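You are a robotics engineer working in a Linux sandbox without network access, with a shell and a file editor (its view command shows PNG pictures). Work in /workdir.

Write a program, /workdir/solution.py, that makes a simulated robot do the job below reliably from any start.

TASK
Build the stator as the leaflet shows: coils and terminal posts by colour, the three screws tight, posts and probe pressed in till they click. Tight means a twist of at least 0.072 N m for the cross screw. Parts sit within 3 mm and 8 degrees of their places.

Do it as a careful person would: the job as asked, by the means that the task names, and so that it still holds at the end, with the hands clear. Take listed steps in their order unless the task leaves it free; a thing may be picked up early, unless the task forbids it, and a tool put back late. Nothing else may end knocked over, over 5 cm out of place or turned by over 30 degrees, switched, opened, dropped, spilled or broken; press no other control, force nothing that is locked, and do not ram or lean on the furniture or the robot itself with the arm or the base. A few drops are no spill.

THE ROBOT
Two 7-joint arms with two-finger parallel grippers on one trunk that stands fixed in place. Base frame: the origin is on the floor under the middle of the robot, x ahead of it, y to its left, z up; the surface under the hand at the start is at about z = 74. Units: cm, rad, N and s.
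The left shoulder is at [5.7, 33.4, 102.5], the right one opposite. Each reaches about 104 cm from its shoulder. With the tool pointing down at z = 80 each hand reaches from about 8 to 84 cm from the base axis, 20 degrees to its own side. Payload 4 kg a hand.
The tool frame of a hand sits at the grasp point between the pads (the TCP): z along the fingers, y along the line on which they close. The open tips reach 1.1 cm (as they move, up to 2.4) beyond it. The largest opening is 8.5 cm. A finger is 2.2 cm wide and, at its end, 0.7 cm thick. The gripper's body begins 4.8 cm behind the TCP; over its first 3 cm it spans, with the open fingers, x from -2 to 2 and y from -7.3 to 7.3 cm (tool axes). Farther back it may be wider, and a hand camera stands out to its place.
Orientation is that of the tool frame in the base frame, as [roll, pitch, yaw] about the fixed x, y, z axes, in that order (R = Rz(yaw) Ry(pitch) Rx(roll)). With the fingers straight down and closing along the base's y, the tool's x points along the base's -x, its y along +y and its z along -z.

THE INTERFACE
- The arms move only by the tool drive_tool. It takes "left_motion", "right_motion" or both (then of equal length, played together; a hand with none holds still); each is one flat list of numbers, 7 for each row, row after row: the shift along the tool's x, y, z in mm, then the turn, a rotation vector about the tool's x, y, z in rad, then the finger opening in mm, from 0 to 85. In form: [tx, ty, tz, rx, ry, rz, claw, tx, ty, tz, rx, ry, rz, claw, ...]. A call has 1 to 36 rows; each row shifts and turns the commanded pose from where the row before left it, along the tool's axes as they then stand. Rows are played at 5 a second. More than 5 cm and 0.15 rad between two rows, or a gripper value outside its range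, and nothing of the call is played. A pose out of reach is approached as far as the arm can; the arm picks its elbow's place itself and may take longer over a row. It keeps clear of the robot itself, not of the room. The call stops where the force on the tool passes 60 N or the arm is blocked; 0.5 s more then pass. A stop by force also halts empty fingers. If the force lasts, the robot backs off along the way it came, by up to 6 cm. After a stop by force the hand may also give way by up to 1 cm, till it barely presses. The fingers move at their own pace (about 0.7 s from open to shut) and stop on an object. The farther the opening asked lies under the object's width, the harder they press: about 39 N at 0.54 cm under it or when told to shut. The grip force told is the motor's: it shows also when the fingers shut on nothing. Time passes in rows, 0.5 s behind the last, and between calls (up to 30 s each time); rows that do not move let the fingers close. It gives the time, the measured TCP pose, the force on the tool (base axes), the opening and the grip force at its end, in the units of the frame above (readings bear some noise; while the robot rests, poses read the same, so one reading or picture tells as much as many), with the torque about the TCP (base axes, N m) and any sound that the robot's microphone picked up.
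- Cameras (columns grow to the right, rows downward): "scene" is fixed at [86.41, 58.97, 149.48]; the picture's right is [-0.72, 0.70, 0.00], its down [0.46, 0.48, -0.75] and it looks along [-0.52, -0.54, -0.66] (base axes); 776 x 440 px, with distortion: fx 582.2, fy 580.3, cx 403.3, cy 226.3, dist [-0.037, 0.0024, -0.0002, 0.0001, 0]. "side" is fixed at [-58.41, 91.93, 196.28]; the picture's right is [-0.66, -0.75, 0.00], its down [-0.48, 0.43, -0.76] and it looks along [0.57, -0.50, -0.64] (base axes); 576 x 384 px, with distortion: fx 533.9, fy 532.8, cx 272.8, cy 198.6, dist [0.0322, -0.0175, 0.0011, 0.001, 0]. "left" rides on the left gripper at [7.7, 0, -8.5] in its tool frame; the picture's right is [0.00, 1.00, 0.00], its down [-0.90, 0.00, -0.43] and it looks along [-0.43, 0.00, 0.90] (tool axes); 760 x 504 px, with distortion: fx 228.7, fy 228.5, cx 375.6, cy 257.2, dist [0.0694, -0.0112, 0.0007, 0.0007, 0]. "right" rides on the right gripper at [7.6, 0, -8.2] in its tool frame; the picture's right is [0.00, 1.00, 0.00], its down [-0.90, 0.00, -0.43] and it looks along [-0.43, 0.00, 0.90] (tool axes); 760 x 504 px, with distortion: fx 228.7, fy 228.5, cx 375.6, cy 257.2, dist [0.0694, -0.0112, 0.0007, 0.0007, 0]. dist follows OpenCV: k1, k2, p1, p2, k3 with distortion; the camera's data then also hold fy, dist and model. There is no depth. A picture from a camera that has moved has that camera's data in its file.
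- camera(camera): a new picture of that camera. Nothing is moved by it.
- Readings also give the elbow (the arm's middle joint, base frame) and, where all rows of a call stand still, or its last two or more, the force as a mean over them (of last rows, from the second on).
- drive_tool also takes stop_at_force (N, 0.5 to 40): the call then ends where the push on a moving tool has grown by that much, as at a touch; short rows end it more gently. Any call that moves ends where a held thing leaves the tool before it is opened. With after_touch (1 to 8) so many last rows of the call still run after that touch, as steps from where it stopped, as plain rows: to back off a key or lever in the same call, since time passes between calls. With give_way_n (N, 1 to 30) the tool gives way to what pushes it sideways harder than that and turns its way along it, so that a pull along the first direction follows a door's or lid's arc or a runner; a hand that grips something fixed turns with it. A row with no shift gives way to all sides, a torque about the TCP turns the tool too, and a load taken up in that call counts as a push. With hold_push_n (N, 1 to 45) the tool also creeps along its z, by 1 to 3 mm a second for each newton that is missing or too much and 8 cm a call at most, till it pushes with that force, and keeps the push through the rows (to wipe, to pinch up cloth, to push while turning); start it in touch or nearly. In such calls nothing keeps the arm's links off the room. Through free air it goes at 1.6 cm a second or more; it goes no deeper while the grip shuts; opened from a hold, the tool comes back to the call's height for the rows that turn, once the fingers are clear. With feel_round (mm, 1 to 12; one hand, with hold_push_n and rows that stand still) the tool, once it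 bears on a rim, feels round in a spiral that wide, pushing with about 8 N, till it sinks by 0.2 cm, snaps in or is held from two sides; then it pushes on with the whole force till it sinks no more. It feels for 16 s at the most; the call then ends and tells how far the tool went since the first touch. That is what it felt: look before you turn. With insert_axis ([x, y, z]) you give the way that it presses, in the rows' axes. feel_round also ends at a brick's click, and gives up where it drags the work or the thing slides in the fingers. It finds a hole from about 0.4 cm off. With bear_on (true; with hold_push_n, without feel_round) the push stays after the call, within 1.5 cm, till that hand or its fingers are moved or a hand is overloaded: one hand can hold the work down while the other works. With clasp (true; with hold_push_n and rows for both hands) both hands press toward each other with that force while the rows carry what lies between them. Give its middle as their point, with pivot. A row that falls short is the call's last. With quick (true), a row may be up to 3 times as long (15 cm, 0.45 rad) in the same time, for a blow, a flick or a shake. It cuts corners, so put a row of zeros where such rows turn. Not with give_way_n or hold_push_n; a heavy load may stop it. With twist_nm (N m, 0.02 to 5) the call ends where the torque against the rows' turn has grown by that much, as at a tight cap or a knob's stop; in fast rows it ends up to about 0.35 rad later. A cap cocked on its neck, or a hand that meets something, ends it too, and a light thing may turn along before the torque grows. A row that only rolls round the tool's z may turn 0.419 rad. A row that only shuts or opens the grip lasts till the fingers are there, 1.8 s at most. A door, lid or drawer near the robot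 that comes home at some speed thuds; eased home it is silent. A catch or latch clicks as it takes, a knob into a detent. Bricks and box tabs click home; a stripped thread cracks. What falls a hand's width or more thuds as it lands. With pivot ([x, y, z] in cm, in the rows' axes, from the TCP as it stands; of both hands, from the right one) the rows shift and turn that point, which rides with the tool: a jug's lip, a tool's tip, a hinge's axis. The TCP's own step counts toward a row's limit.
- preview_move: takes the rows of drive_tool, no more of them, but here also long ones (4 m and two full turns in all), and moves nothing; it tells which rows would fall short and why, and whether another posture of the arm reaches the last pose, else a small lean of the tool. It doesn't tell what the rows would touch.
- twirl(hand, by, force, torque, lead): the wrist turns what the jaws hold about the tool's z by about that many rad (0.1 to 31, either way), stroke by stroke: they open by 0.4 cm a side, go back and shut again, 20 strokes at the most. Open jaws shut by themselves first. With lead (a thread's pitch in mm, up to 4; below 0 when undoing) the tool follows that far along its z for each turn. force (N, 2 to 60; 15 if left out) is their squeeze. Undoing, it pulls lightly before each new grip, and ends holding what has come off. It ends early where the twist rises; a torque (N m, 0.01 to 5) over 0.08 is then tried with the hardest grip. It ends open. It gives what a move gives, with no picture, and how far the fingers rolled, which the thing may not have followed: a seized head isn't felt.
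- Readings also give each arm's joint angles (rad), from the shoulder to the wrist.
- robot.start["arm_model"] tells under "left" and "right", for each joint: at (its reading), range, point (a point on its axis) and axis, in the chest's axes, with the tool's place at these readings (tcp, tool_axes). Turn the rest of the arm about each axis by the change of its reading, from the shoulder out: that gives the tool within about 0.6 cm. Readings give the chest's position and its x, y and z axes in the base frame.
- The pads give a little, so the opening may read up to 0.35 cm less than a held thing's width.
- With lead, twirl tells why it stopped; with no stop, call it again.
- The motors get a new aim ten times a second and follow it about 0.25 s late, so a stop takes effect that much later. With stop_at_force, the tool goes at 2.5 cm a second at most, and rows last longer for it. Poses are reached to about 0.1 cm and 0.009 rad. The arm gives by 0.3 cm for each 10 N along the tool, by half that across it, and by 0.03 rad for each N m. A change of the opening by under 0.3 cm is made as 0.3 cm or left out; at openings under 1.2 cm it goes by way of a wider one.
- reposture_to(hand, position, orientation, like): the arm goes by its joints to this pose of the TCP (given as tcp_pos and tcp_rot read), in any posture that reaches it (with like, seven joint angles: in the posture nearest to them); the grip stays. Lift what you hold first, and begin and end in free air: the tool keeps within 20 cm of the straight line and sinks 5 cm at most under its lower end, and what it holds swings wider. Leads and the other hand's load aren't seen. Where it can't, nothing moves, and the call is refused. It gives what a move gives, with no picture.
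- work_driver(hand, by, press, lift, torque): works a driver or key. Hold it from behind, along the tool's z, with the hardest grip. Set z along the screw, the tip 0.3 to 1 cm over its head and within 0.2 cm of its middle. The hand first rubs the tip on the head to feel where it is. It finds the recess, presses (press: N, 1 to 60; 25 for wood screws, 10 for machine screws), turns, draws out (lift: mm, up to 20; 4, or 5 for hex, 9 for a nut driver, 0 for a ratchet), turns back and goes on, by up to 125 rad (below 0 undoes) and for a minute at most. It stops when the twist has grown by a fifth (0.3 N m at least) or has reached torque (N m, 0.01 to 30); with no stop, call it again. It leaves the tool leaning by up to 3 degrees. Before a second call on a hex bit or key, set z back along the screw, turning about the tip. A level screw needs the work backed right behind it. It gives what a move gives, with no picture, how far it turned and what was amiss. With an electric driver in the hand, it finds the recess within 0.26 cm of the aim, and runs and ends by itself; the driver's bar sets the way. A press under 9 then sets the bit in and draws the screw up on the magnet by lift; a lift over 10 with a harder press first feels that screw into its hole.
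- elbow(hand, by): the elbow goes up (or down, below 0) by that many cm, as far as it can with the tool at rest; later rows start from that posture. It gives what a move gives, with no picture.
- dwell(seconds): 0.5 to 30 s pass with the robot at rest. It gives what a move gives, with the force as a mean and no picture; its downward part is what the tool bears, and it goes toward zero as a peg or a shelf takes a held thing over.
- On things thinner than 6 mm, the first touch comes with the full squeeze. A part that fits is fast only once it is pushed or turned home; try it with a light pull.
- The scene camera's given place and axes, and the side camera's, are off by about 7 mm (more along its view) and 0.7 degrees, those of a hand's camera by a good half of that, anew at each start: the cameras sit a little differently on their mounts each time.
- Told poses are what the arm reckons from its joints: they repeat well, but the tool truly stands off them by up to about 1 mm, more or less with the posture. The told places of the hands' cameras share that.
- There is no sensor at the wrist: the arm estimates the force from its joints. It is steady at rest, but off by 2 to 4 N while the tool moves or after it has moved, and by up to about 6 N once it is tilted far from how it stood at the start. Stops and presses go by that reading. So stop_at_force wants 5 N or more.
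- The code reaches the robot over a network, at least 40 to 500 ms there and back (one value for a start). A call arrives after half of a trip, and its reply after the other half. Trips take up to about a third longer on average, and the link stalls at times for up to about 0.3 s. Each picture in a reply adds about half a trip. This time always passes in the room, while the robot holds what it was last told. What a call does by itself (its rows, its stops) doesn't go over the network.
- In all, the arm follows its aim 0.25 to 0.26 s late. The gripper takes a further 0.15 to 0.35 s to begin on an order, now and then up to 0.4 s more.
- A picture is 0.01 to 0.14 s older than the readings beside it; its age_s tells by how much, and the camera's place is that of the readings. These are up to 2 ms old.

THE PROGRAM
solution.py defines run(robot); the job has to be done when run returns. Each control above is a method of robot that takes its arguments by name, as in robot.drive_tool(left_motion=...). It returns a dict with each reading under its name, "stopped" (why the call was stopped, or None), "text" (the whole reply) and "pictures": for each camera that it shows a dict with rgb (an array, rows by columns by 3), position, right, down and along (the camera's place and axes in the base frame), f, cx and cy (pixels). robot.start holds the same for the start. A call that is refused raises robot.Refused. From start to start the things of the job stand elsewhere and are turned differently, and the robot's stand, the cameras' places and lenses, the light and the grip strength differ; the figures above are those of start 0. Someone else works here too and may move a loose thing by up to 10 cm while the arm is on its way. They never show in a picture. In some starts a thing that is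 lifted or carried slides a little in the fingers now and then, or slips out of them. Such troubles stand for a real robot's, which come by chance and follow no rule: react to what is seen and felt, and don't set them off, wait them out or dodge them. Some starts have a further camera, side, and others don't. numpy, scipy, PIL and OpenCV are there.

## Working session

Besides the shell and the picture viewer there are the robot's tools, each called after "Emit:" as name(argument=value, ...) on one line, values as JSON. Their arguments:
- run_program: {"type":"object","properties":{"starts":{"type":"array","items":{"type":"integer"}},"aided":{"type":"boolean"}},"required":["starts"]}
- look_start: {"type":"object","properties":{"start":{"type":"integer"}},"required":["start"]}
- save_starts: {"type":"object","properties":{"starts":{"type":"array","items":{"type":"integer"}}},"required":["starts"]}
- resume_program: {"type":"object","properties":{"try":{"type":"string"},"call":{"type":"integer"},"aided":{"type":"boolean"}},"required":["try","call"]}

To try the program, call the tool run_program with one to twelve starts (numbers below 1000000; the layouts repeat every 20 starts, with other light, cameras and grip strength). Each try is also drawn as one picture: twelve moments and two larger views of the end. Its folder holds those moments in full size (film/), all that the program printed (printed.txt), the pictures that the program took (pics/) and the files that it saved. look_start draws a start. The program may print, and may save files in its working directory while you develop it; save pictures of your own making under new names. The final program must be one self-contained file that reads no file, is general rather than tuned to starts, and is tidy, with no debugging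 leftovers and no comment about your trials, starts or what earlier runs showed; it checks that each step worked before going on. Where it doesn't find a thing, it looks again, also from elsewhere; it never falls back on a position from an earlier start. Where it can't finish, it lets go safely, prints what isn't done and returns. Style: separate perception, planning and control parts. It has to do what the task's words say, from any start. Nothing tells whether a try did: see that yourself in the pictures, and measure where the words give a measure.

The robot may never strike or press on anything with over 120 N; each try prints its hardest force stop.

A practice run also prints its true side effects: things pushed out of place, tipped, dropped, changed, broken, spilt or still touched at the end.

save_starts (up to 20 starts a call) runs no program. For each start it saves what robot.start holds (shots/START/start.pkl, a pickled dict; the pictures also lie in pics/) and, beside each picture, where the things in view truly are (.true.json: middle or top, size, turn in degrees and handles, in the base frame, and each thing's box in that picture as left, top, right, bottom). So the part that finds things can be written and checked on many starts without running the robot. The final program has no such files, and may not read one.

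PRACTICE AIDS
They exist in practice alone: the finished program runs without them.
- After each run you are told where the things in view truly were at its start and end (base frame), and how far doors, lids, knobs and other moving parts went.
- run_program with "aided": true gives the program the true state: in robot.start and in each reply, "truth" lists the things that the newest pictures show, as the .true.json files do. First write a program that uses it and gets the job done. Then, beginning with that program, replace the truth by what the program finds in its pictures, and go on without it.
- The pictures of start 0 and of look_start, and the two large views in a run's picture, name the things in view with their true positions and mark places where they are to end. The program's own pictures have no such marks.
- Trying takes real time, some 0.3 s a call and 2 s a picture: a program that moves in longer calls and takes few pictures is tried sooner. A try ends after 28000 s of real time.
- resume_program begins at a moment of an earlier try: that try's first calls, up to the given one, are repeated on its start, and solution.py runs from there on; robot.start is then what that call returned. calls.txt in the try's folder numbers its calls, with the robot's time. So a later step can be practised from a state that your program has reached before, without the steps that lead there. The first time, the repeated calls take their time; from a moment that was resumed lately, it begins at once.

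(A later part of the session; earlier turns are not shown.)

```bash
cd /workdir && cat src/32_tasks.py
```

```text
HOVER, BACK_OFF = 8.0, 5.0
# How far a hand may lean, and by how much that is turned aside from the way to its shoulder.
LEANS = rad([(0, 0), (7, 0), (13, 0), (20, 0), (27, 0), (10, 75), (10, -75), (20, 75), (20, -75)])


@dataclass
class Grasp:
    """The tool's pose in a part's frame once shut on it, the part's width there, and the opening before.

    A low grasp has its fingertips so near the bench that they first feel for it. Slack is doubt about the width.
    """
    tool: np.ndarray
    width: float
    opening: float
    cost: float = 0.0
    low: bool = False
    slack: float = 0.0


def radial_grasps(angle, inner, outer, tips, leans=(0,)):
    """Grasps from above across a curved part, between two radii."""
    width = outer - inner
    return [Grasp(turn(z=angle) @ upright(inner + width / 2, 0, tips, yaw) @ turn(y=lean) @ frame(DOWN)
                  @ shift(z=-fingertip(width)), width, width + 1.1, 8 * abs(lean))
            for yaw in (-np.pi / 2, np.pi / 2) for lean in leans]


COIL_GRASPS = radial_grasps(0, COIL_OUTER - COIL_WIDTH, COIL_OUTER, COIL_GRIP, rad([0, -9, 9]))
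RING_GRASPS = [grasp for angle in rad([0, 68, 112, 180, 235, 305])
               for grasp in radial_grasps(angle, np.sqrt(RING_INNER ** 2 - PAD_HALF_WIDTH ** 2), RING_OUTER, 0.15)]


def low_grasps(thing, ground, held, width, opening, toward, leans):
    """Grasps with the fingertips down at the bench; the hand leans toward a point, for more reach or room.

    Ground is a frame on the bench between the pads, which must reach past the held points of the thing.
    """
    centre, held = ground[:3, 3], apply(thing.pose, held)
    corners = [(x * PAD_HALF_WIDTH, y * (opening / 2 + PAD_THICKNESS), fingertip(opening))
               for x in (-1, 1) for y in (-1, 1)]
    grasps = []
    for flip, (lean, aside) in itertools.product((0, np.pi), leans):
        tool = ground @ turn(z=flip) @ frame(DOWN) @ shift(z=-fingertip(width))
        tool = leaned(tool, np.r_[centre[:2], held[:, 2].max()], apply(about(centre, turn(z=aside)), toward), lean)
        tool = raised(tool, centre[2] + 0.08 - apply(tool, corners)[:, 2].min())
        depth = fingertip(width) - apply(inverse(tool), held)[:, 2].max()
        if depth > 0.15:
            grasps.append(Grasp(inverse(thing.pose) @ tool, width, opening, 4 * lean + ramp(depth, 0.4, 0), True))
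    return grasps


def below(thing, station):
    """A frame on the bench below a height on a lying peg, with x towards its head."""
    return thing.pose @ inverse(thing.kind.rest) @ shift(x=station - thing.kind.peg.length / 2)


def cross_grasps(thing, station, play, shoulder, leans):
    """Grasps across a lying peg, with the pads' middle at a height on it."""
    peg = thing.kind.peg
    low, high, radius, _ = max((section for section in peg.sections
                                if section[0] < station + 0.8 and section[1] > station - 0.8), key=lambda s: s[2])
    if peg.width(station - PAD_HALF_WIDTH - 0.1, station + PAD_HALF_WIDTH + 0.1) > 2 * radius + 0.2:
        return []
    held = np.clip(station + 0.7 * (peg is SCREW), low, high)
    return low_grasps(thing, below(thing, station), [held * UP], 2 * radius, 2 * radius + play, shoulder, leans)


def toppled_grasps(thing, shoulder):
    """Grasps across a coil that has fallen over. A hand that leans toward the pin can stand it up again."""
    held = [(COIL_MIDDLE[0], 0, 2.8)]
    middle, corners = apply(thing.pose, held[0]), apply(thing.pose, COIL_CORNERS + 2.8 * UP)
    foot = apply(thing.pose, np.r_[COIL_CORNERS, COIL_CORNERS + COIL_TOP * UP])[:, 2].min()
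    ground = upright(*middle[:2], foot, np.arctan2(thing.pose[1, 2], thing.pose[0, 2]))
    sides = apply(inverse(ground), corners)[:, 1]
    ground = ground @ shift(y=(sides.min() + sides.max()) / 2)
    ways = ((apply(ground, (50, 0, 0)), rad([(15, 0), (25, 0), (35, 0), (45, 0)])), (shoulder, LEANS))
    return [replace(grasp, cost=0.3 * grasp.cost, slack=0.4) for toward, leans in ways
            for grasp in low_grasps(thing, ground, held, 3.45, 5.5, toward, leans)]


def waist_grasps(thing, shoulder):
    """Grasps of a lying peg that leave its head free for the other hand."""
    peg = thing.kind.peg
    return cross_grasps(thing, peg.waist, 1.1, shoulder, LEANS[:1] if peg is SCREW else LEANS[:2])


def head_grasp(peg, lean):
    """The grasp from beyond a peg's head. A leaning hand holds it nearer the pads' lower corner."""
    width = peg.width(peg.neck, peg.neck + PAD_LENGTH)
    tool = shift(z=peg.neck) @ turn(y=lean) @ frame(DOWN) @ shift(np.clip(2 * lean, -0.5, 0.5), 0, -fingertip(width))
    return Grasp(tool, width, width + 1.3, 8 * abs(lean))


def spun(grasp, count=12):
    """A grasp of a peg, from all sides."""
    return [replace(grasp, tool=turn(z=yaw) @ grasp.tool) for yaw in np.arange(count) * 2 * np.pi / count]


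def any_grasps(thing, shoulder):
    """All the ways to take a thing up as it lies or stands."""
    peg = thing.kind.peg
    if thing.kind is RING:
        return RING_GRASPS
    if not peg:
        return COIL_GRASPS if thing.stands else toppled_grasps(thing, shoulder)
    if thing.stands:
        return [grasp for lean in rad([0, -10, 10, -20, 20]) for grasp in spun(head_grasp(peg, lean))]
    if peg is DRIVER:
        return cross_grasps(thing, peg.waist, 1.1, shoulder, LEANS)
    grasps = [grasp for station in np.arange(-0.3, peg.length + 0.5, 0.45)
              for grasp in cross_grasps(thing, station, 0.8, shoulder, LEANS)]
    for side in (0, -0.4, 0.4, -0.75, 0.75):
        ground = below(thing, peg.length / 2) @ upright(0, side, 0, np.pi / 2)
        grasps += [replace(grasp, cost=grasp.cost + 0.5 + abs(side)) for grasp in low_grasps(
            thing, ground, [0 * UP, peg.length * UP], peg.length, peg.length + 0.8, shoulder, LEANS)]
    return grasps


def restings(kind, by_head):
    """How a thing may be left on the bench, best first, with its middle over the origin and the bench at zero.

    A peg that is held by its head is left aslant on its tip, to lie down.
    """
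    poses = [shift(z=0.1) @ turn(y=0.3)] if by_head else [guise.rest for guise in (kind, *kind.toppled)]
    return [shift(*apply(pose, kind.middle) * [-1, -1, 0]) @ pose for pose in poses]


@dataclass
class Transfer:
    """A way for an arm to take a thing up, with the posture above it; then perhaps a goal and its posture."""
    cost: float
    arm: object
    thing: Thing
    grasp: Grasp
    first: np.ndarray
    goal: int = None
    last: np.ndarray = None


def plan_picks(arm, planner, thing, grasps):
    """The ways for an arm to take a thing up, best first."""
    postures, costs = planner.descents([thing.pose @ grasp.tool for grasp in grasps],
                                       [grasp.opening for grasp in grasps], HOVER)
    return sorted((Transfer(cost + grasp.cost, arm, thing, grasp, posture)
                   for grasp, posture, cost in zip(grasps, postures, costs) if np.isfinite(cost)),
                  key=lambda pick: pick.cost)


def plan_placing(picks, planner, goals):
    """The best of the picks that can be brought to one of some goals, or None."""
    pairs = list(itertools.product(picks, range(len(goals))))
    postures, costs = planner.descents([goals[k] @ pick.grasp.tool for pick, k in pairs],
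                                       [pick.grasp.width + 0.5 for pick, _ in pairs], HOVER)
    return cheapest(replace(pick, cost=pick.cost + cost + 0.04 * np.abs(posture - pick.first).sum(), goal=k,
                            last=posture) for (pick, k), posture, cost in zip(pairs, postures, costs))


def cheapest(plans):
    return min((plan for plan in plans if plan and np.isfinite(plan.cost)), key=lambda plan: plan.cost, default=None)


@dataclass
class Stance:
    """A pose of the tool, and the posture in which the arm comes to it or above it."""
    cost: float
    arm: object
    tool: np.ndarray
    posture: np.ndarray


def plan_stance(arm, planner, tools, gap, height, costs=0.0):
    """The best of some poses for the tool to come down to from a height."""
    postures, more = planner.descents(tools, [gap] * len(tools), height)
    best = np.argmin(more + costs)
    return Stance((more + costs)[best], arm, tools[best], postures[best])


def plan_poke(arm, planner, point, tip, gap, height):
    """The best way to bring a tip, given in the tool frame, down on a point, leaning as little as can be."""
    for lean in rad(np.arange(0, 17, 2)):
        tools = [leaned(upright(*point, yaw) @ frame(DOWN) @ shift(*-tip), point, planner.kinematics.shoulder, lean)
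                 for yaw in np.arange(12) * np.pi / 6]
        stance = plan_stance(arm, planner, tools, gap, height, 30 * lean)
        if np.isfinite(stance.cost):
            break
    return stance


def viewpoints(arm, planner, target, depth):
    """For each of twelve yaws, the best stance to look down on a point from."""
    leans = np.array([0, 0.25, 0.5])
    poses = [leaned(upright(*target, yaw) @ frame(DOWN) @ shift(-4, 0, -depth), target, planner.kinematics.shoulder,
                    lean) for yaw in np.arange(12) * np.pi / 6 for lean in leans]
    postures, costs = planner.postures(poses)
    costs = np.where(planner.hand_room(poses, 4.0) > 2.5, costs, np.inf).reshape(12, -1) + 2 * leans
    return [Stance(costs.flat[k], arm, poses[k], postures[k]) for k in np.arange(12) * len(leans) + costs.argmin(1)]


def views_all_round(stances, roll):
    """Up to three of twelve viewpoints whose yaws differ widely, in the order of least turning from a roll."""
    triples = [[stance for stance in (stances[(first + k * apart_by) % 12] for k in range(3))
                if np.isfinite(stance.cost)] for first in range(12) for apart_by in (3, 4)]

    def cost(triple):
        rolls = [stance.posture[6] for stance in triple]
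        return sum(stance.cost - 3 for stance in triple) + 0.05 * (max(rolls, default=0) - min(rolls, default=0))

    return sorted(min(triples, key=cost), key=lambda stance: -stance.posture[6] * np.sign(roll))


@dataclass
class Meeting:
    """Where a peg stands upright between a level hand at its waist and a hand at its head."""
    pose: np.ndarray
    waist: Grasp
    level: Stance
    head: Grasp
    above: Stance


def plan_meeting(giver, level, taker, above, kind, waist, head, spots):
    """Plans a handover over one of some (x, y, z, cost), given both arms with their planners and grasps."""
    facing = turn(z=-np.arctan2(waist.tool[1, 2], waist.tool[0, 2]))
    height = (facing @ waist.tool)[2, 3]
    poses = np.array([upright(x, y, z - height, heading) for x, y, z, _ in spots
                      for heading in np.arange(16) * np.pi / 8])
    tools, extra = poses @ facing @ waist.tool, np.repeat(np.array(spots)[:, 3], 16)
    inward = -tools[:, 1, 2] * np.sign(level.kinematics.shoulder[1])
    roomy = np.flatnonzero((inward > 0.6) & (level.hand_room(tools, waist.opening) > 2.5)
                           & (level.surroundings.clearance(place_balls(poses, kind.balls)) > 2.5))
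    postures, costs = level.stroke_costs([[tools[k], tools[k] @ shift(z=-BACK_OFF)] for k in roomy])
    costs += extra[roomy] + 0.6 * ramp(postures[:, 5], 0.9, 0.3)
    for index in np.argsort(costs)[:np.isfinite(costs).sum()][:24]:
        pose, stance = poses[roomy[index]], Stance(costs[index], giver, tools[roomy[index]], postures[index])
        balls = np.r_[level.kinematics.links(stance.posture)[0] + [0, 0, 0, 4],
                      place_balls(stance.tool, hand_balls(waist.width))[0]]
        beside = Planner(above.kinematics, above.joints, above.surroundings.with_balls(balls))
        heads = [pose @ turn(z=side * np.pi / 2) @ head.tool for side in (-1, 1)]
        other = plan_stance(taker, beside, heads, head.opening, HOVER)
        if np.isfinite(other.cost):
            return Meeting(pose @ facing, waist, stance, head, other)
    return None
```

```bash
cd /workdir && cat src/40_control.py src/42_lookout.py
```

```text
# ======================================================================================
# Control: the arms' moves
# ======================================================================================

class Rig:
    """The robot's two arms, kept up to date with every reply."""

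    def __init__(self, robot):
        self.robot, self.clicks = robot, 0
        chest = frame(np.array(robot.start["chest axes"]).T, robot.start["chest position"])
        self.left, self.right = (Arm(self, name, Kinematics(robot.start["arm_model"][name], chest))
                                 for name in ("left", "right"))
        self.arms = (self.left, self.right)
        for arm in self.arms:
            arm.note(robot.start)
            arm.claw = min(arm.gap, WIDEST)

    def call(self, control, **arguments):
        """Uses a control, counts the clicks that are heard, and notices a load that is gone."""
        try:
            reply = getattr(self.robot, control)(**arguments)
        except self.robot.Refused as refusal:
            raise Refusal(str(refusal)) from refusal
        self.clicks += bool(re.search(r"heard:.*(snap|click)", reply["text"]))
        for arm in self.arms:
            arm.note(reply)
        for arm in self.arms:
            slipped = f"({arm.name} hand): the held thing left" in (reply["stopped"] or "")
            if arm.load and (slipped or arm.gap < arm.claw + 0.2):
                thing, arm.load = arm.held, None
                raise Lost(thing)
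        return reply


class Arm:
    def __init__(self, rig, name, kinematics):
        self.rig, self.name, self.kinematics, self.mount = rig, name, kinematics, Mount()
        self.pose = self.joints = self.force = self.gap = self.claw = None
        self.load = None

    @property
    def other(self):
        return self.rig.right if self is self.rig.left else self.rig.left

    def note(self, reply):
        def reading(key):
            return np.array(reply[f"{self.name}_{key}"], float)

        if f"{self.name}_tcp_pos" in reply:
            self.pose = frame(Rotation.from_euler("xyz", reading("tcp_rot")).as_matrix(), reading("tcp_pos"))
            self.joints, self.force = reading("joint angles"), reading("ft_force")
            self.gap = float(reading("finger_gap"))

    @property
    def held(self):
        """The load, whose own pose is kept in the tool frame, in the base frame."""
        return Thing(self.load.kind, self.pose @ self.load.pose)

    @property
    def holds_head(self):
        return self.load.kind.peg is not None and self.load.pose[2, 2] < -0.8

    def tool_for(self, pose):
        """The tool's pose that brings the load to a pose."""
        return pose @ inverse(self.load.pose)

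    def cover(self):
        """Balls that cover the hand and its load, in the tool frame."""
        loads = [place_balls(self.load.pose, self.load.kind.balls)[0]] if self.load else []
        return np.concatenate([hand_balls(self.gap)] + loads)

    def balls(self):
        return np.r_[self.kinematics.column, self.kinematics.links(self.joints)[0],
                     place_balls(self.pose, self.cover())[0]]

    def look(self):
        picture = self.rig.call("camera", camera=self.name)["pictures"][self.name]
        view = View(picture, self.pose, self.gap, self.mount)
        return view.behind(placed(self.other.pose, hand_solids(self.other.gap)))

    def drive(self, poses, claw=None, **options):
        """Passes through poses, a row for each. Gives the last reply."""
        if claw is not None:
            self.claw = float(np.clip(claw, 0, WIDEST))
        rows = [[*(10 * (inverse(a) @ b)[:3, 3]), *rotation_between(a, b), 10 * self.claw]
                for a, b in zip([self.pose] + poses, poses)]
        for first in range(0, len(rows), 36):
            motion = [float(value) for row in rows[first:first + 36] for value in row]
            reply = self.rig.call("drive_tool", **{self.name + "_motion": motion}, **options)
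            if reply["stopped"]:
                break
        return reply

    def glide(self, goal, pace=3.0, claw=None, **options):
        """Goes in a straight line, by at most pace in a row."""
        length, angle = apart(self.pose, goal)
        return self.drive(between(self.pose, goal, int(max(length / pace, angle / 0.12)) + 1), claw, **options)

    def settle(self, goal, tolerance=0.06):
        """Takes out what is left between the tool's pose and a goal in free air."""
        for _ in range(2):
            length, angle = apart(self.pose, goal)
            if length < tolerance and angle < 0.012:
                break
            self.glide(goal, 1.0)

    def rise(self, height):
        self.glide(raised(self.pose, height), 2.0)

    def touch(self, tool, first, last, up=UP):
        """Feels its way down between two heights over a tool pose, and gives the height where that ends."""
        if not self.glide(shift(*first * up) @ tool, 1.0, stop_at_force=9)["stopped"]:
            self.settle(shift(*first * up) @ tool)
            self.glide(shift(*last * up) @ tool, 0.15, stop_at_force=6)
        return (self.pose - tool)[:3, 3] @ up

    def push(self, force, rows, **options):
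        """Bears straight down with a force."""
        return self.drive([self.pose] * rows, hold_push_n=force, insert_axis=(-self.pose[2, :3]).tolist(), **options)

    def grip(self, claw):
        """Moves the fingers alone and gives the opening that they come to."""
        self.drive([self.pose] * 2, claw)
        return self.gap

    def close_on(self, grasp):
        """Grips hard, and tells whether what the fingers found is as wide as expected."""
        doubt = 0.12 + 0.11 * grasp.width + grasp.slack
        return abs(self.grip(grasp.width - doubt - 0.65) - grasp.width) < doubt

    def hop(self, joints, goal):
        """Goes by the joints to a planned posture, whose tool pose is the goal."""
        with warnings.catch_warnings():
            warnings.simplefilter("ignore")
            angles = Rotation.from_matrix(goal[:3, :3]).as_euler("xyz")
        return self.rig.call("reposture_to", hand=self.name, position=goal[:3, 3].tolist(),
                             orientation=angles.tolist(), like=joints.tolist())


class Mover:
    """Takes the arms about the bench without touching anything."""

    def __init__(self, rig, scene):
        self.rig, self.scene = rig, scene

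    def planner(self, arm, without=None, alone=True):
        """Alone, it plans as if the other arm had made way."""
        balls = arm.other.kinematics.column if alone else arm.other.balls()
        solids = self.scene.solids(without) + self.scene.unseen()
        return Planner(arm.kinematics, arm.joints, Surroundings(self.scene.bench, solids, balls))

    @staticmethod
    def berth(arm):
        return shift(34, 47 * np.sign(arm.kinematics.shoulder[1]), 105) @ frame(DOWN)

    def is_parked(self, arm):
        return np.linalg.norm((arm.pose - self.berth(arm))[:3, 3]) < 6

    def handiest(self, plans):
        """The best of some plans, or None; it takes time to change arms."""
        return cheapest(replace(plan, cost=plan.cost + 0.3 * (not self.is_parked(plan.arm.other)))
                        for plan in plans if plan)

    def park(self, arm):
        pose = self.berth(arm)
        if not self.is_parked(arm):
            poses = [pose @ turn(z=yaw) for yaw in np.arange(8) * np.pi / 4]
            postures, costs = self.planner(arm).postures(poses)
            self.travel(arm, poses[np.argmin(costs)], postures[np.argmin(costs)])

    def send(self, arm, pose, posture=None):
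        """Travels once the other arm has made way."""
        self.park(arm.other)
        self.travel(arm, pose, posture)

    def go_over(self, stance, height):
        if stance is None or not np.isfinite(stance.cost):
            raise Setback("a place is out of reach")
        self.send(stance.arm, raised(stance.tool, height), stance.posture)

    def travel(self, arm, pose, posture=None):
        """Goes to a pose, straight where that is near and clear, else by the joints."""
        barred = []
        for _ in range(8):
            planner = self.planner(arm, alone=False)
            if posture is None:
                postures, costs = planner.postures([pose])
                if not np.isfinite(costs[0]):
                    break
                posture = postures[0]
            near = apart(arm.pose, pose)[0] < 12 and np.abs(posture - arm.joints).max() < 0.5
            for margin in (2.5, 1.0, 0.0):
                route = planner.route(posture, arm.cover(), barred, margin, arm.load and self.scene.risk)
                if (near or route is None) and planner.line_is_clear(arm.pose, pose, arm.cover(), 0.6 * margin):
                    return self.unhindered(arm.glide(pose))
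                if route is not None:
                    break
            else:
                break
            try:
                for joints, goal in zip(route, [*arm.kinematics.forward(route)[2][:-1], pose]):
                    hop = arm.joints, joints
                    self.unhindered(arm.hop(joints, goal))
                return None
            except Refusal:
                barred.append(hop)
        raise Setback(f"the {arm.name} arm finds no way")

    @staticmethod
    def unhindered(reply):
        if reply["stopped"]:
            raise Setback("a move was stopped: " + reply["stopped"])


SURVEY = ((38, 12), (62, 12), (62, 42), (36, 45))


class Lookout:
    """Takes the hands' cameras to where things can be seen."""

    def __init__(self, mover):
        self.mover, self.rig, self.scene = mover, mover.rig, mover.scene
        self.hint, self.visits, self.inspections = None, Counter(), 0

    def survey(self):
        """Looks over the bench with both hands' cameras and calibrates them."""
        views = []
        for arm in self.rig.arms:
            arm.glide(raised(arm.pose, max(105 - arm.pose[2, 3], 0)), claw=2.0)
        for arm, side in zip(self.rig.arms, (1, -1)):
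            for x, y in SURVEY:
                self.mover.send(arm, shift(x, side * y, 105) @ frame(DOWN))
                views.append(arm.look())
            calibrate_colours(views[-4:])
            calibrate_by_pads(views[-4::2])
        self.scene.things.clear()
        self.scene.find_leaflet(views)
        self.scene.take_in(views, BIG_TO_SMALL)
        housing = self.find(HOUSING)[0]
        for arm in self.rig.arms[::-1]:
            stances = viewpoints(arm, self.mover.planner(arm), housing.middle + 4 * UP, 12)
            views = [self.view_from(stance) for stance in views_all_round(stances, arm.joints[6])]
            housing.pose = calibrate_by_housing(views, housing.pose)
            note("calibrated", arm.name, arm.mount.error, housing.pose[:3, 3], np.degrees(yaw_of(housing.pose)), len(views))
        self.scene.bench, self.scene.surveyed = housing.pose[2, 3], True

    def view_from(self, stance):
        self.mover.go_over(stance, 0)
        return stance.arm.look()

    def look_at(self, target, depth, side=None):
        """A view down on a point, if possible from one of three sides, else from the handiest."""
        stances = [replace(stance, cost=stance.cost + 10 * (side not in (None, k // 4))) for arm in self.rig.arms
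                   for k, stance in enumerate(viewpoints(arm, self.mover.planner(arm), target, depth))]
        return self.view_from(self.mover.handiest(stances))

    def search(self, kind, looks, enough):
        """Looks about the bench, beginning near the hint, until there is enough of a kind."""
        spots = grid(np.arange(26, 90, 14), np.arange(-70, 71, 14), self.scene.bench)
        spots = spots[self.scene.on_bench(spots, 6) > 0.3]
        hint = spots.mean(0) if self.hint is None else self.hint
        for _ in range(looks):
            if enough():
                return
            spot = min(spots, key=lambda spot: distance(spot, hint) + 45 * self.visits[tuple(spot)])
            self.visits[tuple(spot)] += 1
            try:
                view = self.look_at(spot, 18, sum(self.visits.values()) % 3)
            except Setback:
                continue
            self.scene.take_in([view], [other for other in BIG_TO_SMALL if other is kind or self.scene.misses(other)])
            note("searched", kind.name, spot, [(t.middle, round(t.score, 2)) for t in self.scene.loose(kind)])

    def find(self, kind):
        """The things of a kind that lie about; at least one."""
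        self.search(kind, 80, lambda: self.scene.loose(kind))
        if not self.scene.loose(kind):
            raise Missing(f"no {kind.name} is to be seen")
        return self.scene.loose(kind)

    def follow(self, thing):
        """Looks for a thing that has got away."""
        self.hint, self.visits = thing.middle, Counter()
        others = self.scene.loose(thing.kind)[:self.scene.wanted(thing.kind) - 1]
        self.scene.things = [other for other in self.scene.things if other.kind is not thing.kind] + others
        self.search(thing.kind, 8, lambda: not self.scene.misses(thing.kind))

    def confirm(self, view, thing):
        """Finds a thing again in a close view, or else notes where it was expected."""
        found = self.scene.check(view, thing)
        if not found:
            self.hint = thing.middle
        return found

    def inspect(self, thing):
        """Takes a close look at a thing, from another side each time. Tells whether it is there."""
        self.inspections += 1
        return self.confirm(self.look_at(thing.middle, 12, self.inspections % 3), thing)

    def review_housing(self):
        """Looks at the housing from above, once more if it has been moved."""
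        for depth in (16, 12):
            if not self.scene.check_housing(self.look_at(self.scene.housing.middle + 4 * UP, depth)):
                break

    def check_load(self, arm):
        """Sees how a coil or the ring sits in the fingers, and gives the view past it."""
        view, kind = arm.look(), arm.load.kind
        found = in_fingers(view, kind, arm.load.pose)
        note("in hand", kind.name, round(found.share, 2), apply(found.pose, kind.middle) - arm.load.middle, rotation_between(arm.load.pose, found.pose) * 57.3)
        if found.share < 0.35:
            raise Setback(f"the {kind.name} sits badly in the fingers")
        arm.load.pose = found.pose
        note_truth(self.rig, arm.held)
        return view.behind(arm.held.solids)

    def check_housing(self, view):
        old = self.scene.housing.pose
        if self.scene.check_housing(view):
            raise Setback("the housing has been moved")
        note("housing", (self.scene.housing.pose - old)[:3, 3], self.scene.ring and self.scene.ring.pose[:2, 3])

    def check_seat(self, arm, kind, seat):
        """Looks at a part just let go at its seat. Gives None if it lies there, else the pose that it has."""
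        for side in (None, 0, 1, 2):
            try:
                view = arm.look() if side is None else self.look_at(self.scene.housing.middle + 5 * UP, 10, side)
            except Setback:
                continue
            self.scene.check_housing(view.behind(placed(self.scene.housing.pose @ seat, kind.solids)))
            pose = self.scene.housing.pose @ seat
            found = in_seat(view, kind, pose)
            off = inverse(pose) @ found.pose
            note("seated", round(found.share, 2), apply(off, kind.middle) - kind.middle, rotation_between(pose, found.pose) * 57.3)
            note_truth(self.rig, Thing(kind, pose))
            if found.share > 0.5:
                height, tilt = apply(off, kind.middle)[2] - kind.middle[2], angle_between(off[:3, 2], UP)
                slack = 1 if kind is RING else 2
                return None if height < 0.45 * slack and tilt < 0.06 * slack else found.pose
        raise Lost(Thing(kind, self.scene.housing.pose @ seat))
```

```bash
cd /workdir && cat src/44_handler.py
```

```text
class Handler:
    """Takes things up, passes them from hand to hand and sets them down."""

    def __init__(self, lookout):
        self.lookout, self.mover, self.rig, self.scene = lookout, lookout.mover, lookout.rig, lookout.scene
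        self.homes, self.meeting = {}, None

    def plan_transfer(self, things, goals, into=None):
        """The best way to bring one of some things to one of some goals, by either arm, or None."""
        plans = []
        for arm, thing in itertools.product(self.rig.arms, things):
            picks = plan_picks(arm, self.mover.planner(arm, thing), thing, any_grasps(thing, arm.kinematics.shoulder))
            plans.append(plan_placing(picks[:12], self.mover.planner(arm, into or thing), goals))
        return self.mover.handiest(plans)

    def spare_poses(self, thing, rest):
        """Poses for a thing on free bench, where both arms reach well and have room."""
        spots = self.scene.free_spots(4)
        reach = np.max([distance(spots, arm.kinematics.shoulder) for arm in self.rig.arms], 0)
        costs = (3 * ramp(np.abs(reach - 52), 6, 30) + ramp(room_from(self.scene.solids(), spots + 4 * UP), 14, 3)
                 + 0.5 * self.scene.risk(spots) + 0.01 * distance(spots, thing.middle))
        poses = np.array([upright(*spot, yaw) @ rest for spot in spots[np.argsort(costs)[::3]]
                          for yaw in np.arange(6) * np.pi / 3])
        return poses[self.scene.has_room(thing.kind, poses)][:30]

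    def pick(self, plan):
        """Takes a thing up. Gives False, with the hand empty, if it isn't as it was planned to be."""
        arm, thing, grasp = plan.arm, plan.thing, plan.grasp
        planned = thing.pose @ grasp.tool
        arm.grip(grasp.opening)
        self.mover.send(arm, raised(planned, HOVER), plan.first)
        if not self.lookout.confirm(arm.look(), thing):
            note("NOT THERE", thing.kind.name, thing.middle)
            return False
        tool = thing.pose @ grasp.tool
        length, angle = apart(planned, tool)
        note("pick", thing.kind.name, arm.name, thing.middle, round(thing.score, 2), np.round([length, angle, grasp.width, grasp.cost], 2))
        if length > 2 or angle > 0.3 or not plan_picks(arm, self.mover.planner(arm, thing), thing, [grasp]):
            return False
        self.homes.setdefault(thing.kind, thing.pose)
        self.take(arm, thing, grasp)
        self.scene.things.remove(thing)
        arm.rise(HOVER)
        return True

    def take(self, arm, thing, grasp):
        """Goes down to a thing from above it and grips it."""
        tool = thing.pose @ grasp.tool
        arm.glide(raised(tool, HOVER - 1))
        if grasp.low:
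            arm.glide(tool @ shift(z=-4.5), 1.5)
            height = arm.touch(tool, 0.8, -0.7, -tool[:3, 2])
        else:
            if not arm.glide(tool, 1.0, stop_at_force=9)["stopped"]:
                arm.settle(tool)
            height = arm.pose[2, 3] - tool[2, 3]
        gripped = height < 0.35 and arm.close_on(grasp)
        note("gripped", gripped, round(height, 2), arm.gap, arm.force)
        if not gripped:
            arm.grip(grasp.opening)
            arm.glide(tool @ shift(z=-4.5), 1.5)
            arm.glide(raised(tool, HOVER))
            raise Setback(f"the {thing.kind.name} couldn't be gripped")
        offset = (inverse(tool) @ arm.pose)[:3, 3] * [1, 0, not grasp.low]
        arm.load = Thing(thing.kind, shift(*-offset) @ inverse(grasp.tool))

    @staticmethod
    def let_go(arm, play):
        arm.load = None
        arm.grip(arm.gap + play)

    def put_down(self, arm, poses):
        """Sets the load down on the bench in the best of some poses. Tells whether any is in reach."""
        tools = [arm.tool_for(pose) for pose in poses]
        stance = tools and plan_stance(arm, self.mover.planner(arm), tools, arm.gap + 1, HOVER)
        if not stance or not np.isfinite(stance.cost):
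            return False
        self.mover.go_over(stance, HOVER)
        height = arm.touch(stance.tool, 1.2, -0.6)
        note("put down", round(height, 2), arm.held.middle)
        if height > 0.9:
            arm.rise(HOVER - height)
            raise Setback(f"something is in the way of the {arm.load.kind.name}")
        thing, by_head = Thing(arm.load.kind, stance.tool @ arm.load.pose, views=4), arm.holds_head
        self.let_go(arm, 1.1)
        arm.glide(arm.pose @ shift(z=-3), 1.5)
        arm.glide(raised(stance.tool, HOVER))
        if by_head:
            self.lookout.follow(thing)
        else:
            self.scene.things.append(thing)
        return True

    def set_aside(self, arm):
        """Lays the load down on free bench."""
        if arm.load.kind is SCREWDRIVER and arm.holds_head:
            arm = self.pass_back(arm)
        for rest in restings(arm.load.kind, arm.holds_head):
            if self.put_down(arm, self.spare_poses(arm.held, rest)):
                return
        raise Setback(f"there is no room for the {arm.load.kind.name}")

    def restage(self, things):
        """Moves one of some things to where both hands can get at it, standing a coil up if that can be done."""
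        plans = (self.plan_transfer([thing], self.spare_poses(thing, rest)) for thing in things
                 for rest in restings(thing.kind, thing.kind.peg and thing.stands))
        plan = next(filter(None, plans), None)
        if not plan:
            self.lookout.inspect(things[0])
        elif self.pick(plan):
            self.set_aside(plan.arm)

    def free_hands(self):
        """Draws the hands up out of whatever they were at, and empties them."""
        for arm in self.rig.arms:
            if arm.pose[2, 2] < -0.5 and arm.pose[2, 3] < 103:
                arm.rise(4)
        for arm in self.rig.arms:
            if arm.load:
                self.set_aside(arm)

    def take_by_head(self, kind, holds):
        """Gets a peg into a hand by one of some (arm, head grasp), and gives that arm.

        A lying peg is stood up by the other hand; one that lies awkwardly is first laid elsewhere.
        """
        if not holds:
            raise Setback(f"no hand reaches the place for the {kind.name}")
        bearable = min(head.cost for _, head in holds) + 3
        for _ in range(8):
            things = self.lookout.find(kind)
            options = [(pick, head) for thing in things for arm, head in holds
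                       for pick in self.plan_first_grip(thing, arm, head)[:1]]
            plan, head = min(options, key=lambda option: option[0].cost, default=(None, None))
            if not plan or plan.cost > bearable:
                self.restage(things)
                bearable = np.inf
            elif self.pick(plan):
                return plan.arm if plan.thing.stands else self.pass_on(plan.arm, head)
        raise Setback(f"the {kind.name} couldn't be picked up")

    def plan_first_grip(self, thing, arm, head):
        """The picks by which a peg can come into a head grasp of an arm."""
        if thing.stands:
            return plan_picks(arm, self.mover.planner(arm, thing), thing, spun(head))
        grasps = [replace(grasp, cost=grasp.cost + head.cost)
                  for grasp in waist_grasps(thing, arm.other.kinematics.shoulder)]
        return plan_picks(arm.other, self.mover.planner(arm.other, thing), thing, grasps)

    def meeting_spots(self):
        """Places in the air, each with its risk."""
        spots = np.array([(x, y, self.scene.bench + z) for x in (36, 44, 51, 58) for y in (-22, -11, 0, 11, 22)
                          for z in (11, 16, 21)])
        return np.c_[spots, self.scene.risk(spots)]

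    def pass_on(self, giver, head):
        """Stands a peg up and lets the other hand take it by the head. Gives that arm."""
        taker, kind = giver.other, giver.load.kind
        waist = Grasp(inverse(giver.load.pose), giver.gap, giver.gap + 1.4, slack=0.1)
        meeting = self.meeting = plan_meeting(giver, self.mover.planner(giver), taker, self.mover.planner(taker),
                                              kind, waist, head, self.meeting_spots())
        if not meeting:
            raise Setback("the hands find no place to meet")
        self.mover.go_over(meeting.level, 0)
        taker.grip(head.opening)
        self.mover.travel(taker, raised(meeting.above.tool, HOVER), meeting.above.posture)
        self.hand_over(giver, taker, head, giver.held.pose @ inverse(meeting.pose) @ meeting.above.tool)
        return taker

    def pass_back(self, giver):
        """Undoes the last handover, though the peg may have slid since. Gives the arm that then holds it."""
        taker, meeting = giver.other, self.meeting
        tool = giver.tool_for(meeting.pose)
        tool = raised(tool, max(meeting.above.tool[2, 3] - tool[2, 3], 0))
        self.mover.send(giver, tool, meeting.above.posture)
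        giver.settle(tool)
        taker.grip(meeting.waist.opening)
        waiting = meeting.level.tool @ shift(z=-BACK_OFF)
        self.mover.travel(taker, waiting, taker.kinematics.solve(waiting, meeting.level.posture)[0][0])
        self.hand_over(giver, taker, meeting.waist, meeting.level.tool)
        return taker

    def hand_over(self, giver, taker, grasp, tool):
        """The taker, which waits short of a tool pose, goes there and takes the giver's load by a grasp."""
        waiting = taker.pose
        taker.glide(tool @ shift(z=-BACK_OFF), 1.5)
        met = taker.glide(tool, 0.6, stop_at_force=7)["stopped"]
        if not met:
            taker.settle(tool)
        pose = inverse(taker.pose) @ giver.held.pose
        if met or not taker.close_on(grasp):
            note("HANDOVER FAILED", met, taker.gap)
            taker.grip(grasp.opening)
            taker.glide(waiting, 1.5)
            raise Setback("the handover failed")
        note("taker gap", taker.gap, taker.force, giver.force)
        pose[1, 3] = 0
        back_off = HOVER if giver.holds_head else BACK_OFF
        taker.load = Thing(giver.load.kind, pose)
        self.let_go(giver, 1.2)
        giver.glide(giver.pose @ shift(z=-back_off), 1.5)
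```

```bash
cd /workdir && cat src/50_job.py; sed -n 128,165p src/24_scene.py
```

```text
# ======================================================================================
# The job
# ======================================================================================

TRIES = 8
PRESS_FORCES = (20, 28, 36, 45)
TIGHT, THREAD_TURN, THREAD_LENGTH = 0.15, 38.0, 0.5


def nudge(count):
    """Nothing at the first try, then small shifts to all sides."""
    return shift(*polar(0.13 * min(count, 1), 2.4 * count))


class Job:
    """The leaflet's steps. Each can be begun anew after a setback."""

    def __init__(self, robot):
        self.rig, self.scene = Rig(robot), Scene()
        self.mover = Mover(self.rig, self.scene)
        self.lookout = Lookout(self.mover)
        self.handler = Handler(self.lookout)
        self.pegs, self.clicks_before, self.turned = {}, {}, Counter()

    def steps(self):
        steps = [("finding the parts", self.lookout.survey)]
        steps += [(f"{colour} coils", partial(self.fit_coils, colour)) for colour in POCKETS]
        steps.append(("ring", self.fit_ring))
        steps += [(f"screw {k}", partial(self.fit_screw, hole)) for k, hole in enumerate(SCREW_HOLES, 1)]
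        steps += [(f"tightening screw {k}", partial(self.tighten, hole)) for k, hole in enumerate(SCREW_HOLES, 1)]
        steps.append(("laying the screwdriver down", self.lay_driver_down))
        steps += [(hole.kind.name, partial(self.fit_till_click, hole)) for hole in CLICK_HOLES]
        return steps + [("putting the screwdriver back", self.put_back_driver)]

    def attempt(self, name, work):
        """Tells whether a step gets done within its tries."""
        for _ in range(TRIES):
            try:
                work()
                return True
            except Setback as setback:
                print(f"{name}: {setback}")
                note("SETBACK", name, setback)
                self.recover(setback)
                if isinstance(setback, Missing):
                    break
        return False

    def recover(self, setback):
        """Empties the hands and looks at what may have changed."""
        lost = None
        for _ in range(4):
            lost = setback.thing if isinstance(setback, Lost) else lost
            try:
                self.handler.free_hands()
                if lost:
                    self.lookout.follow(lost)
                if self.scene.loose(HOUSING):
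                    self.lookout.review_housing()
                return
            except Setback as another:
                note("SETBACK in recovery", another)
                setback = another

    def finish(self):
        """Lets go of what is still held, low over the bench if there's no better way, and clears the hands."""
        for arm in self.rig.arms:
            with contextlib.suppress(Setback):
                if arm.load:
                    arm.glide(raised(arm.pose, self.scene.bench - arm.pose[2, 3]), 0.5, stop_at_force=6)
                    self.handler.let_go(arm, 1.5)
                    arm.rise(HOVER)
        for arm in self.rig.arms:
            with contextlib.suppress(Setback):
                self.mover.park(arm)

    # ---- Coils and ring ----

    def fit_coils(self, colour):
        seats = [upright(0, 0, COIL_SEAT, angle) for angle in POCKETS[colour]]
        while self.scene.wanted(COILS[colour]):
            free = [seat for seat in seats if not any(np.allclose(seat, part.pose) for part in self.scene.fitted)]
            self.set_in(COILS[colour], free, self.lower_coil)

    def fit_ring(self):
        if self.scene.wanted(RING):
            self.set_in(RING, [shift(z=PILLAR_TOP)], self.lower_ring)

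    def bring(self, kind, seats):
        """Holds a part above one of its seats. One that has toppled or is out of the way is set up anew first."""
        for _ in range(8):
            things, housing = self.lookout.find(kind), self.scene.housing
            goals = [housing.pose @ seat for seat in seats]
            plan = self.handler.plan_transfer([thing for thing in things if thing.stands], goals, housing)
            if not plan:
                self.handler.restage(things)
            elif self.handler.pick(plan):
                self.mover.send(plan.arm, raised(plan.arm.tool_for(goals[plan.goal]), HOVER), plan.last)
                return plan
        raise Setback(f"the {kind.name} couldn't be picked up")

    def set_in(self, kind, seats, lower):
        """Lowers a part into a seat and sees that it lies there; if not, it is lifted and tried again."""
        plan = self.bring(kind, seats)
        arm, seat = plan.arm, seats[plan.goal]
        for count in range(7):
            self.lookout.check_housing(self.lookout.check_load(arm))
            pose = self.scene.housing.pose @ seat
            above = raised(arm.tool_for(pose), HOVER)
            if lower(arm, pose @ nudge(count)):
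                self.handler.let_go(arm, 0.5)
                arm.glide(raised(arm.pose, above[2, 3] - arm.pose[2, 3]), 2.0)
                found = self.lookout.check_seat(arm, kind, seat)
                self.scene.fitted.append(Thing(kind, seat))
                if found is None:
                    return
                grasp = replace(plan.grasp, opening=plan.grasp.width + 0.8)
                arm.grip(grasp.opening)
                self.mover.send(arm, raised(found @ grasp.tool, HOVER))
                self.handler.take(arm, Thing(kind, found), grasp)
                self.scene.fitted.pop()
            arm.rise(above[2, 3] - arm.pose[2, 3])
        raise Setback(f"the {kind.name} won't go into its place")

    @staticmethod
    def lower_coil(arm, pose):
        """Tells whether it gets into its pocket. A fingertip may meet the next coil; then it falls the last bit."""
        entry, tool = arm.tool_for(pose @ shift(x=-0.1)), arm.tool_for(pose @ shift(x=0.03))
        arm.glide(raised(entry, HOVER - 1))
        arm.settle(raised(entry, HOVER - 1))
        arm.glide(raised(entry, 1.75), 0.5, stop_at_force=8)
        note("entered", (arm.pose - entry)[:3, 3], arm.force)
        if arm.pose[2, 3] - tool[2, 3] > 2.05:
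            return False
        arm.glide(raised(tool, 1.7), 0.3, stop_at_force=8)
        arm.glide(raised(tool, -0.3), 0.3, stop_at_force=7)
        note("lowered", (arm.pose - tool)[:3, 3], arm.force)
        return True

    @staticmethod
    def lower_ring(arm, pose):
        """Tells whether it gets down over the coils' pins."""
        height = arm.touch(arm.tool_for(pose), 1.5, -0.3)
        note("lowered", (arm.pose - arm.tool_for(pose))[:3, 3], arm.force)
        return height < 0.5

    # ---- Screws, posts and probe ----

    def insert(self, hole):
        """Stands a peg in its hole."""
        peg, holds = hole.kind.peg, []
        hover = max(hole.depth, peg.length - peg.neck) + 2
        for arm, lean in itertools.product(self.rig.arms, rad([0, 8, -8, 16, -16])):
            head = head_grasp(peg, lean)
            tools = [self.scene.seat(hole) @ grasp.tool for grasp in spun(head)]
            cost = head.cost + plan_stance(arm, self.mover.planner(arm), tools, head.width + 0.6, hover).cost
            holds += [(arm, replace(head, cost=cost))] if np.isfinite(cost) else []
        arm = self.handler.take_by_head(hole.kind, holds)
        tools = [self.scene.seat(hole) @ grasp.tool for grasp in spun(Grasp(inverse(arm.load.pose), 0, 0), 24)]
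        self.mover.go_over(plan_stance(arm, self.mover.planner(arm), tools, arm.gap + 0.6, hover), hover)
        self.clicks_before[hole] = self.rig.clicks
        for count in range(4):
            self.lookout.check_housing(arm.look().behind(arm.held.solids))
            note_truth(self.rig, arm.held)
            seat = self.scene.seat(hole) @ nudge(count)
            tool = arm.tool_for(along(UP, seat[:3, 3], arm.held.pose[:3, 0]))
            if self.lower_peg(arm, tool, hole.depth):
                self.pegs[hole] = Thing(hole.kind, inverse(self.scene.housing.pose) @ self.scene.seat(hole))
                self.scene.fitted.append(self.pegs[hole])
                self.handler.let_go(arm, 0.6)
            arm.rise(tool[2, 3] + hover - arm.pose[2, 3])
            if not arm.load:
                return
        raise Setback(f"the {peg.name} won't go into its hole")

    @staticmethod
    def lower_peg(arm, tool, depth):
        """Tells whether it comes to bear deep in its hole, at once or after feeling round."""
        height = arm.touch(tool, depth + 0.6, -0.8)
        note("inserted", (arm.pose - tool)[:3, 3], arm.force)
        if height < 0.27:
            return height > -0.7
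        felt = arm.push(8, 3, feel_round=4)["stopped"] or ""
        height = arm.pose[2, 3] - tool[2, 3]
        note("felt", (arm.pose - tool)[:3, 3], arm.force)
        return -0.7 < height < depth - (0.15 if "held from two sides" in felt else 0.45)

    def finger_on(self, hole):
        """Sets shut fingertips on the head of a peg, which is first put into its hole. Gives the arm."""
        if hole not in self.pegs:
            self.insert(hole)
        top, proud = apply(self.scene.seat(hole), hole.kind.peg.length * UP), 0.15
        stance = self.mover.handiest(plan_poke(arm, self.mover.planner(arm), top + proud * UP, fingertip(0) * UP, 0,
                                               hole.depth + 2) for arm in self.rig.arms)
        self.mover.go_over(stance, hole.depth + 2)
        stance.arm.grip(0)
        height = stance.arm.touch(stance.tool, hole.depth + 0.3, -0.9) + proud
        note("head at", hole.kind.name, round(height, 2), stance.arm.force, round(stance.cost, 2))
        if height < -0.55:
            self.scene.fitted.remove(self.pegs.pop(hole))
            raise Lost(Thing(hole.kind, self.scene.seat(hole)))
        return stance.arm

    def fit_screw(self, hole):
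        self.finger_on(hole).rise(3)

    def fit_till_click(self, hole):
        arm = self.finger_on(hole)
        for force in PRESS_FORCES:
            if self.rig.clicks == self.clicks_before[hole]:
                arm.push(force, 12, give_way_n=2)
                note("pushed", force, arm.pose[:3, 3], arm.force)
        arm.rise(3)
        if self.rig.clicks == self.clicks_before[hole]:
            raise Setback(f"the {hole.kind.name} didn't click")

    # ---- The screwdriver ----

    def head_of(self, hole):
        """The top of a screw, as far as it has been driven."""
        sunk = THREAD_LENGTH * min(self.turned[hole] / THREAD_TURN, 1)
        return apply(self.scene.housing.pose, hole.tip + (PILLAR_TOP + SCREW.length - sunk) * UP)

    def take_driver(self, holes):
        """Gets the driver into the hand that can hold it most upright over some screws."""
        head, holds = head_grasp(DRIVER, 0), []
        for arm in self.rig.arms:
            cost = max(plan_poke(arm, self.mover.planner(arm), self.head_of(hole), inverse(head.tool)[:3, 3],
                                 head.width, 2.5).cost for hole in holes)
            holds += [(arm, replace(head, cost=cost))] if np.isfinite(cost) else []
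        return self.handler.take_by_head(SCREWDRIVER, holds)

    def gauge_driver(self, arm):
        """Finds the driver's tip over free bench, and sets the driver straight where it has tipped in the grip."""
        spots = self.scene.free_spots(5)
        costs = (distance(spots, arm.pose[:3, 3]) + 12 * self.scene.risk(spots)
                 + 3 * np.maximum(distance(spots, arm.kinematics.shoulder) - 62, 0))
        for spot in spots[np.argsort(costs)[:60:12]]:
            stance = plan_poke(arm, self.mover.planner(arm), spot, arm.load.pose[:3, 3], arm.gap, 3)
            if np.isfinite(stance.cost):
                self.mover.go_over(stance, 3)
                if self.find_tip(arm, spot) and (abs(arm.load.pose[0, 3]) < 0.8 or self.find_tip(arm, spot, True)):
                    return
        raise Setback("the screwdriver's tip can't be made out")

    @staticmethod
    def find_tip(arm, spot, straighten=False):
        """Finds the tip's depth by touch and its offset by sight. While it rests, the hand can move over it."""
        height = arm.touch(shift(*spot - arm.held.pose[:3, 3]) @ arm.pose, 1.5, -1.5)
        arm.load.pose = shift(z=height) @ arm.load.pose
        if straighten:
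            goal = arm.pose @ shift(x=arm.load.pose[0, 3])
            arm.drive([arm.pose] * 2 + between(arm.pose, goal, 8) + [goal] * 2, hold_push_n=8)
            arm.load.pose = shift(z=arm.load.pose[2, 3]) @ frame(DOWN)
        arm.rise(3)
        found = bit_in_view(arm.look(), arm.load.pose)
        note("bit", round(height, 2), round(found.share, 2), found.pose[:3, 3], arm.gap)
        if found.share > 0.65:
            arm.load.pose = found.pose
        return found.share > 0.65 and abs(height) < 1.3

    def set_driver_on(self, arm, hole):
        """Holds the driver's tip just over a screw's head."""
        tip = arm.load.pose[:3, 3]
        stance = plan_poke(arm, self.mover.planner(arm), self.head_of(hole), tip, arm.gap, 2.5)
        self.mover.go_over(stance, 2.5)
        self.lookout.check_housing(arm.look().behind(arm.held.solids))
        tool = shift(*(self.head_of(hole) + 0.6 * UP - apply(stance.tool, tip))) @ stance.tool
        arm.glide(tool, 1.0)
        arm.settle(tool)
        note("aim", arm.held.pose[:3, 3], "lean", round(np.degrees(angle_between(arm.pose[:3, 2], -UP)), 1), arm.joints)
        note_truth(self.rig, Thing(SCREWS, self.scene.seat(hole)))

    def drive_screw(self, arm, hole):
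        """Tells whether the screw has twice in a row resisted the twist."""
        resisted = 0
        for _ in range(8):
            reply = self.rig.call("work_driver", hand=arm.name, by=60, press=10, lift=4, torque=TIGHT)
            self.turned[hole] += reply.get("turned") or 0
            resisted = resisted + 1 if "twist" in (reply["stopped"] or "") else 0
            if resisted == 2 or reply["stopped"] and not resisted:
                break
        arm.rise(2)
        return resisted == 2

    def driver_hand(self):
        """The arm that holds the driver ready for work, or None."""
        return next((arm for arm in self.rig.arms if arm.load and arm.load.kind is SCREWDRIVER and arm.holds_head),
                    None)

    def tighten(self, hole):
        """A screw that resists before it has been run down is tried a second time, with the driver set on anew."""
        if not self.driver_hand():
            self.handler.free_hands()
            self.take_driver(SCREW_HOLES[SCREW_HOLES.index(hole):])
        arm, proofs = self.driver_hand(), 0
        for _ in range(8):
            self.gauge_driver(arm)
            self.set_driver_on(arm, hole)
            if self.drive_screw(arm, hole):
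                proofs += 1
                if proofs == 2 or self.turned[hole] > 0.6 * THREAD_TURN:
                    return
        raise Setback("the screw doesn't get tight")

    def lay_driver_down(self):
        if self.driver_hand():
            self.handler.put_down(self.handler.pass_back(self.driver_hand()), [self.handler.homes[SCREWDRIVER]])
        self.handler.free_hands()

    def put_back_driver(self):
        home = Thing(SCREWDRIVER, self.handler.homes[SCREWDRIVER])
        for _ in range(6):
            driver = self.lookout.find(SCREWDRIVER)[0]
            if not self.lookout.inspect(driver):
                continue
            angle = angle_between(driver.pose[:3, 2], home.pose[:3, 2])
            note("driver home", round(distance(driver.middle, home.middle), 2), round(angle, 2))
            if distance(driver.middle, home.middle) < 3.5 and angle < 0.35:
                return
            plan = self.handler.plan_transfer([driver], [home.pose])
            if not plan:
                self.handler.restage([driver])
            elif self.handler.pick(plan) and not self.handler.put_down(plan.arm, [home.pose]):
                self.handler.set_aside(plan.arm)
        raise Setback("the screwdriver isn't back in its place")


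def run(robot):
    job = Job(robot)
    steps = job.steps()
    steps = restore(job, steps)
    while steps and job.attempt(*steps[0]):
        steps.pop(0)
        checkpoint(job, steps)
    job.finish()
    print("Not done: " + ", ".join(name for name, _ in steps) if steps else "The stator is built.")
    if found.share < 0.75:
        slides = ((0, 0, 0), (0.4, 0, 0), (-0.4, 0, 0), (0, 0.5, 0), (0, 1.0, 0), (0, 0, 0.15), (0, 0, -0.15))
        slid = best_of(fit([view], kind.outline, grip @ shift(x, 0, z) @ turn(y=tip) @ inverse(grip) @ pose,
                           [0.3, 0.04, 0.3, 0.015, 0.1, 0.015], (6, 4, 3, 2, 1.5), grip) for x, z, tip in slides)
        found = slid if slid.share > found.share + 0.12 else found
    return replace(found, pose=inverse(view.tool) @ found.pose)


def bit_in_view(view, pose):
    """Fits the held driver's end, seen against the bench. It tips about the place where the pads hold it."""
    grip = view.tool @ shift(z=fingertip(view.gap) - 1.2)
    firsts = [grip @ turn(x, y) @ inverse(grip) @ view.tool @ pose
              for x in np.linspace(-0.075, 0.075, 7) for y in np.linspace(-0.12, 0.12, 9)]
    found = best_of(fit([view], bit_outline, first, [0, 0, 0, 0.03, 0.03, 0], (4, 3, 2, 1.5), grip) for first in firsts)
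    return Fit(inverse(view.tool) @ found.pose, found.share, found.sureness)


def in_seat(view, kind, seat):
    """Fits a part that was let go at its seat; it may have stuck higher up."""
    return best_of(fit([view], kind.outline, raised(seat, height), [0.1, 0.1, 0.3, 0.02, 0.02, 0.03],
                       pivot=shift(*apply(seat, kind.middle))) for height in (0, 0.8, 1.6))


def calibrate_colours(views):
    """Sets a camera's white balance so that the bench, which fills most of these views, looks as usual."""
    colours = []
    for view in views:
        spots = grid(np.arange(32, 75), view.eye[1] + np.arange(-30, 31), BENCH)
        colours.append(view.sample(view.rgb, view.project(spots[view.sees(spots, 0.5)])))
    colours = np.concatenate(colours) + 1.0
    gains = np.array(BENCH_COLOUR) / np.median(colours / colours[:, 1:2], 0)
    views[0].mount.gains = np.clip(gains, 0.65, 1.5).astype(np.float32)
    for view in views:
        view.maps.clear()


def calibrate_by_pads(views):
    """Finds where a hand's camera sits from where the finger pads show."""
```

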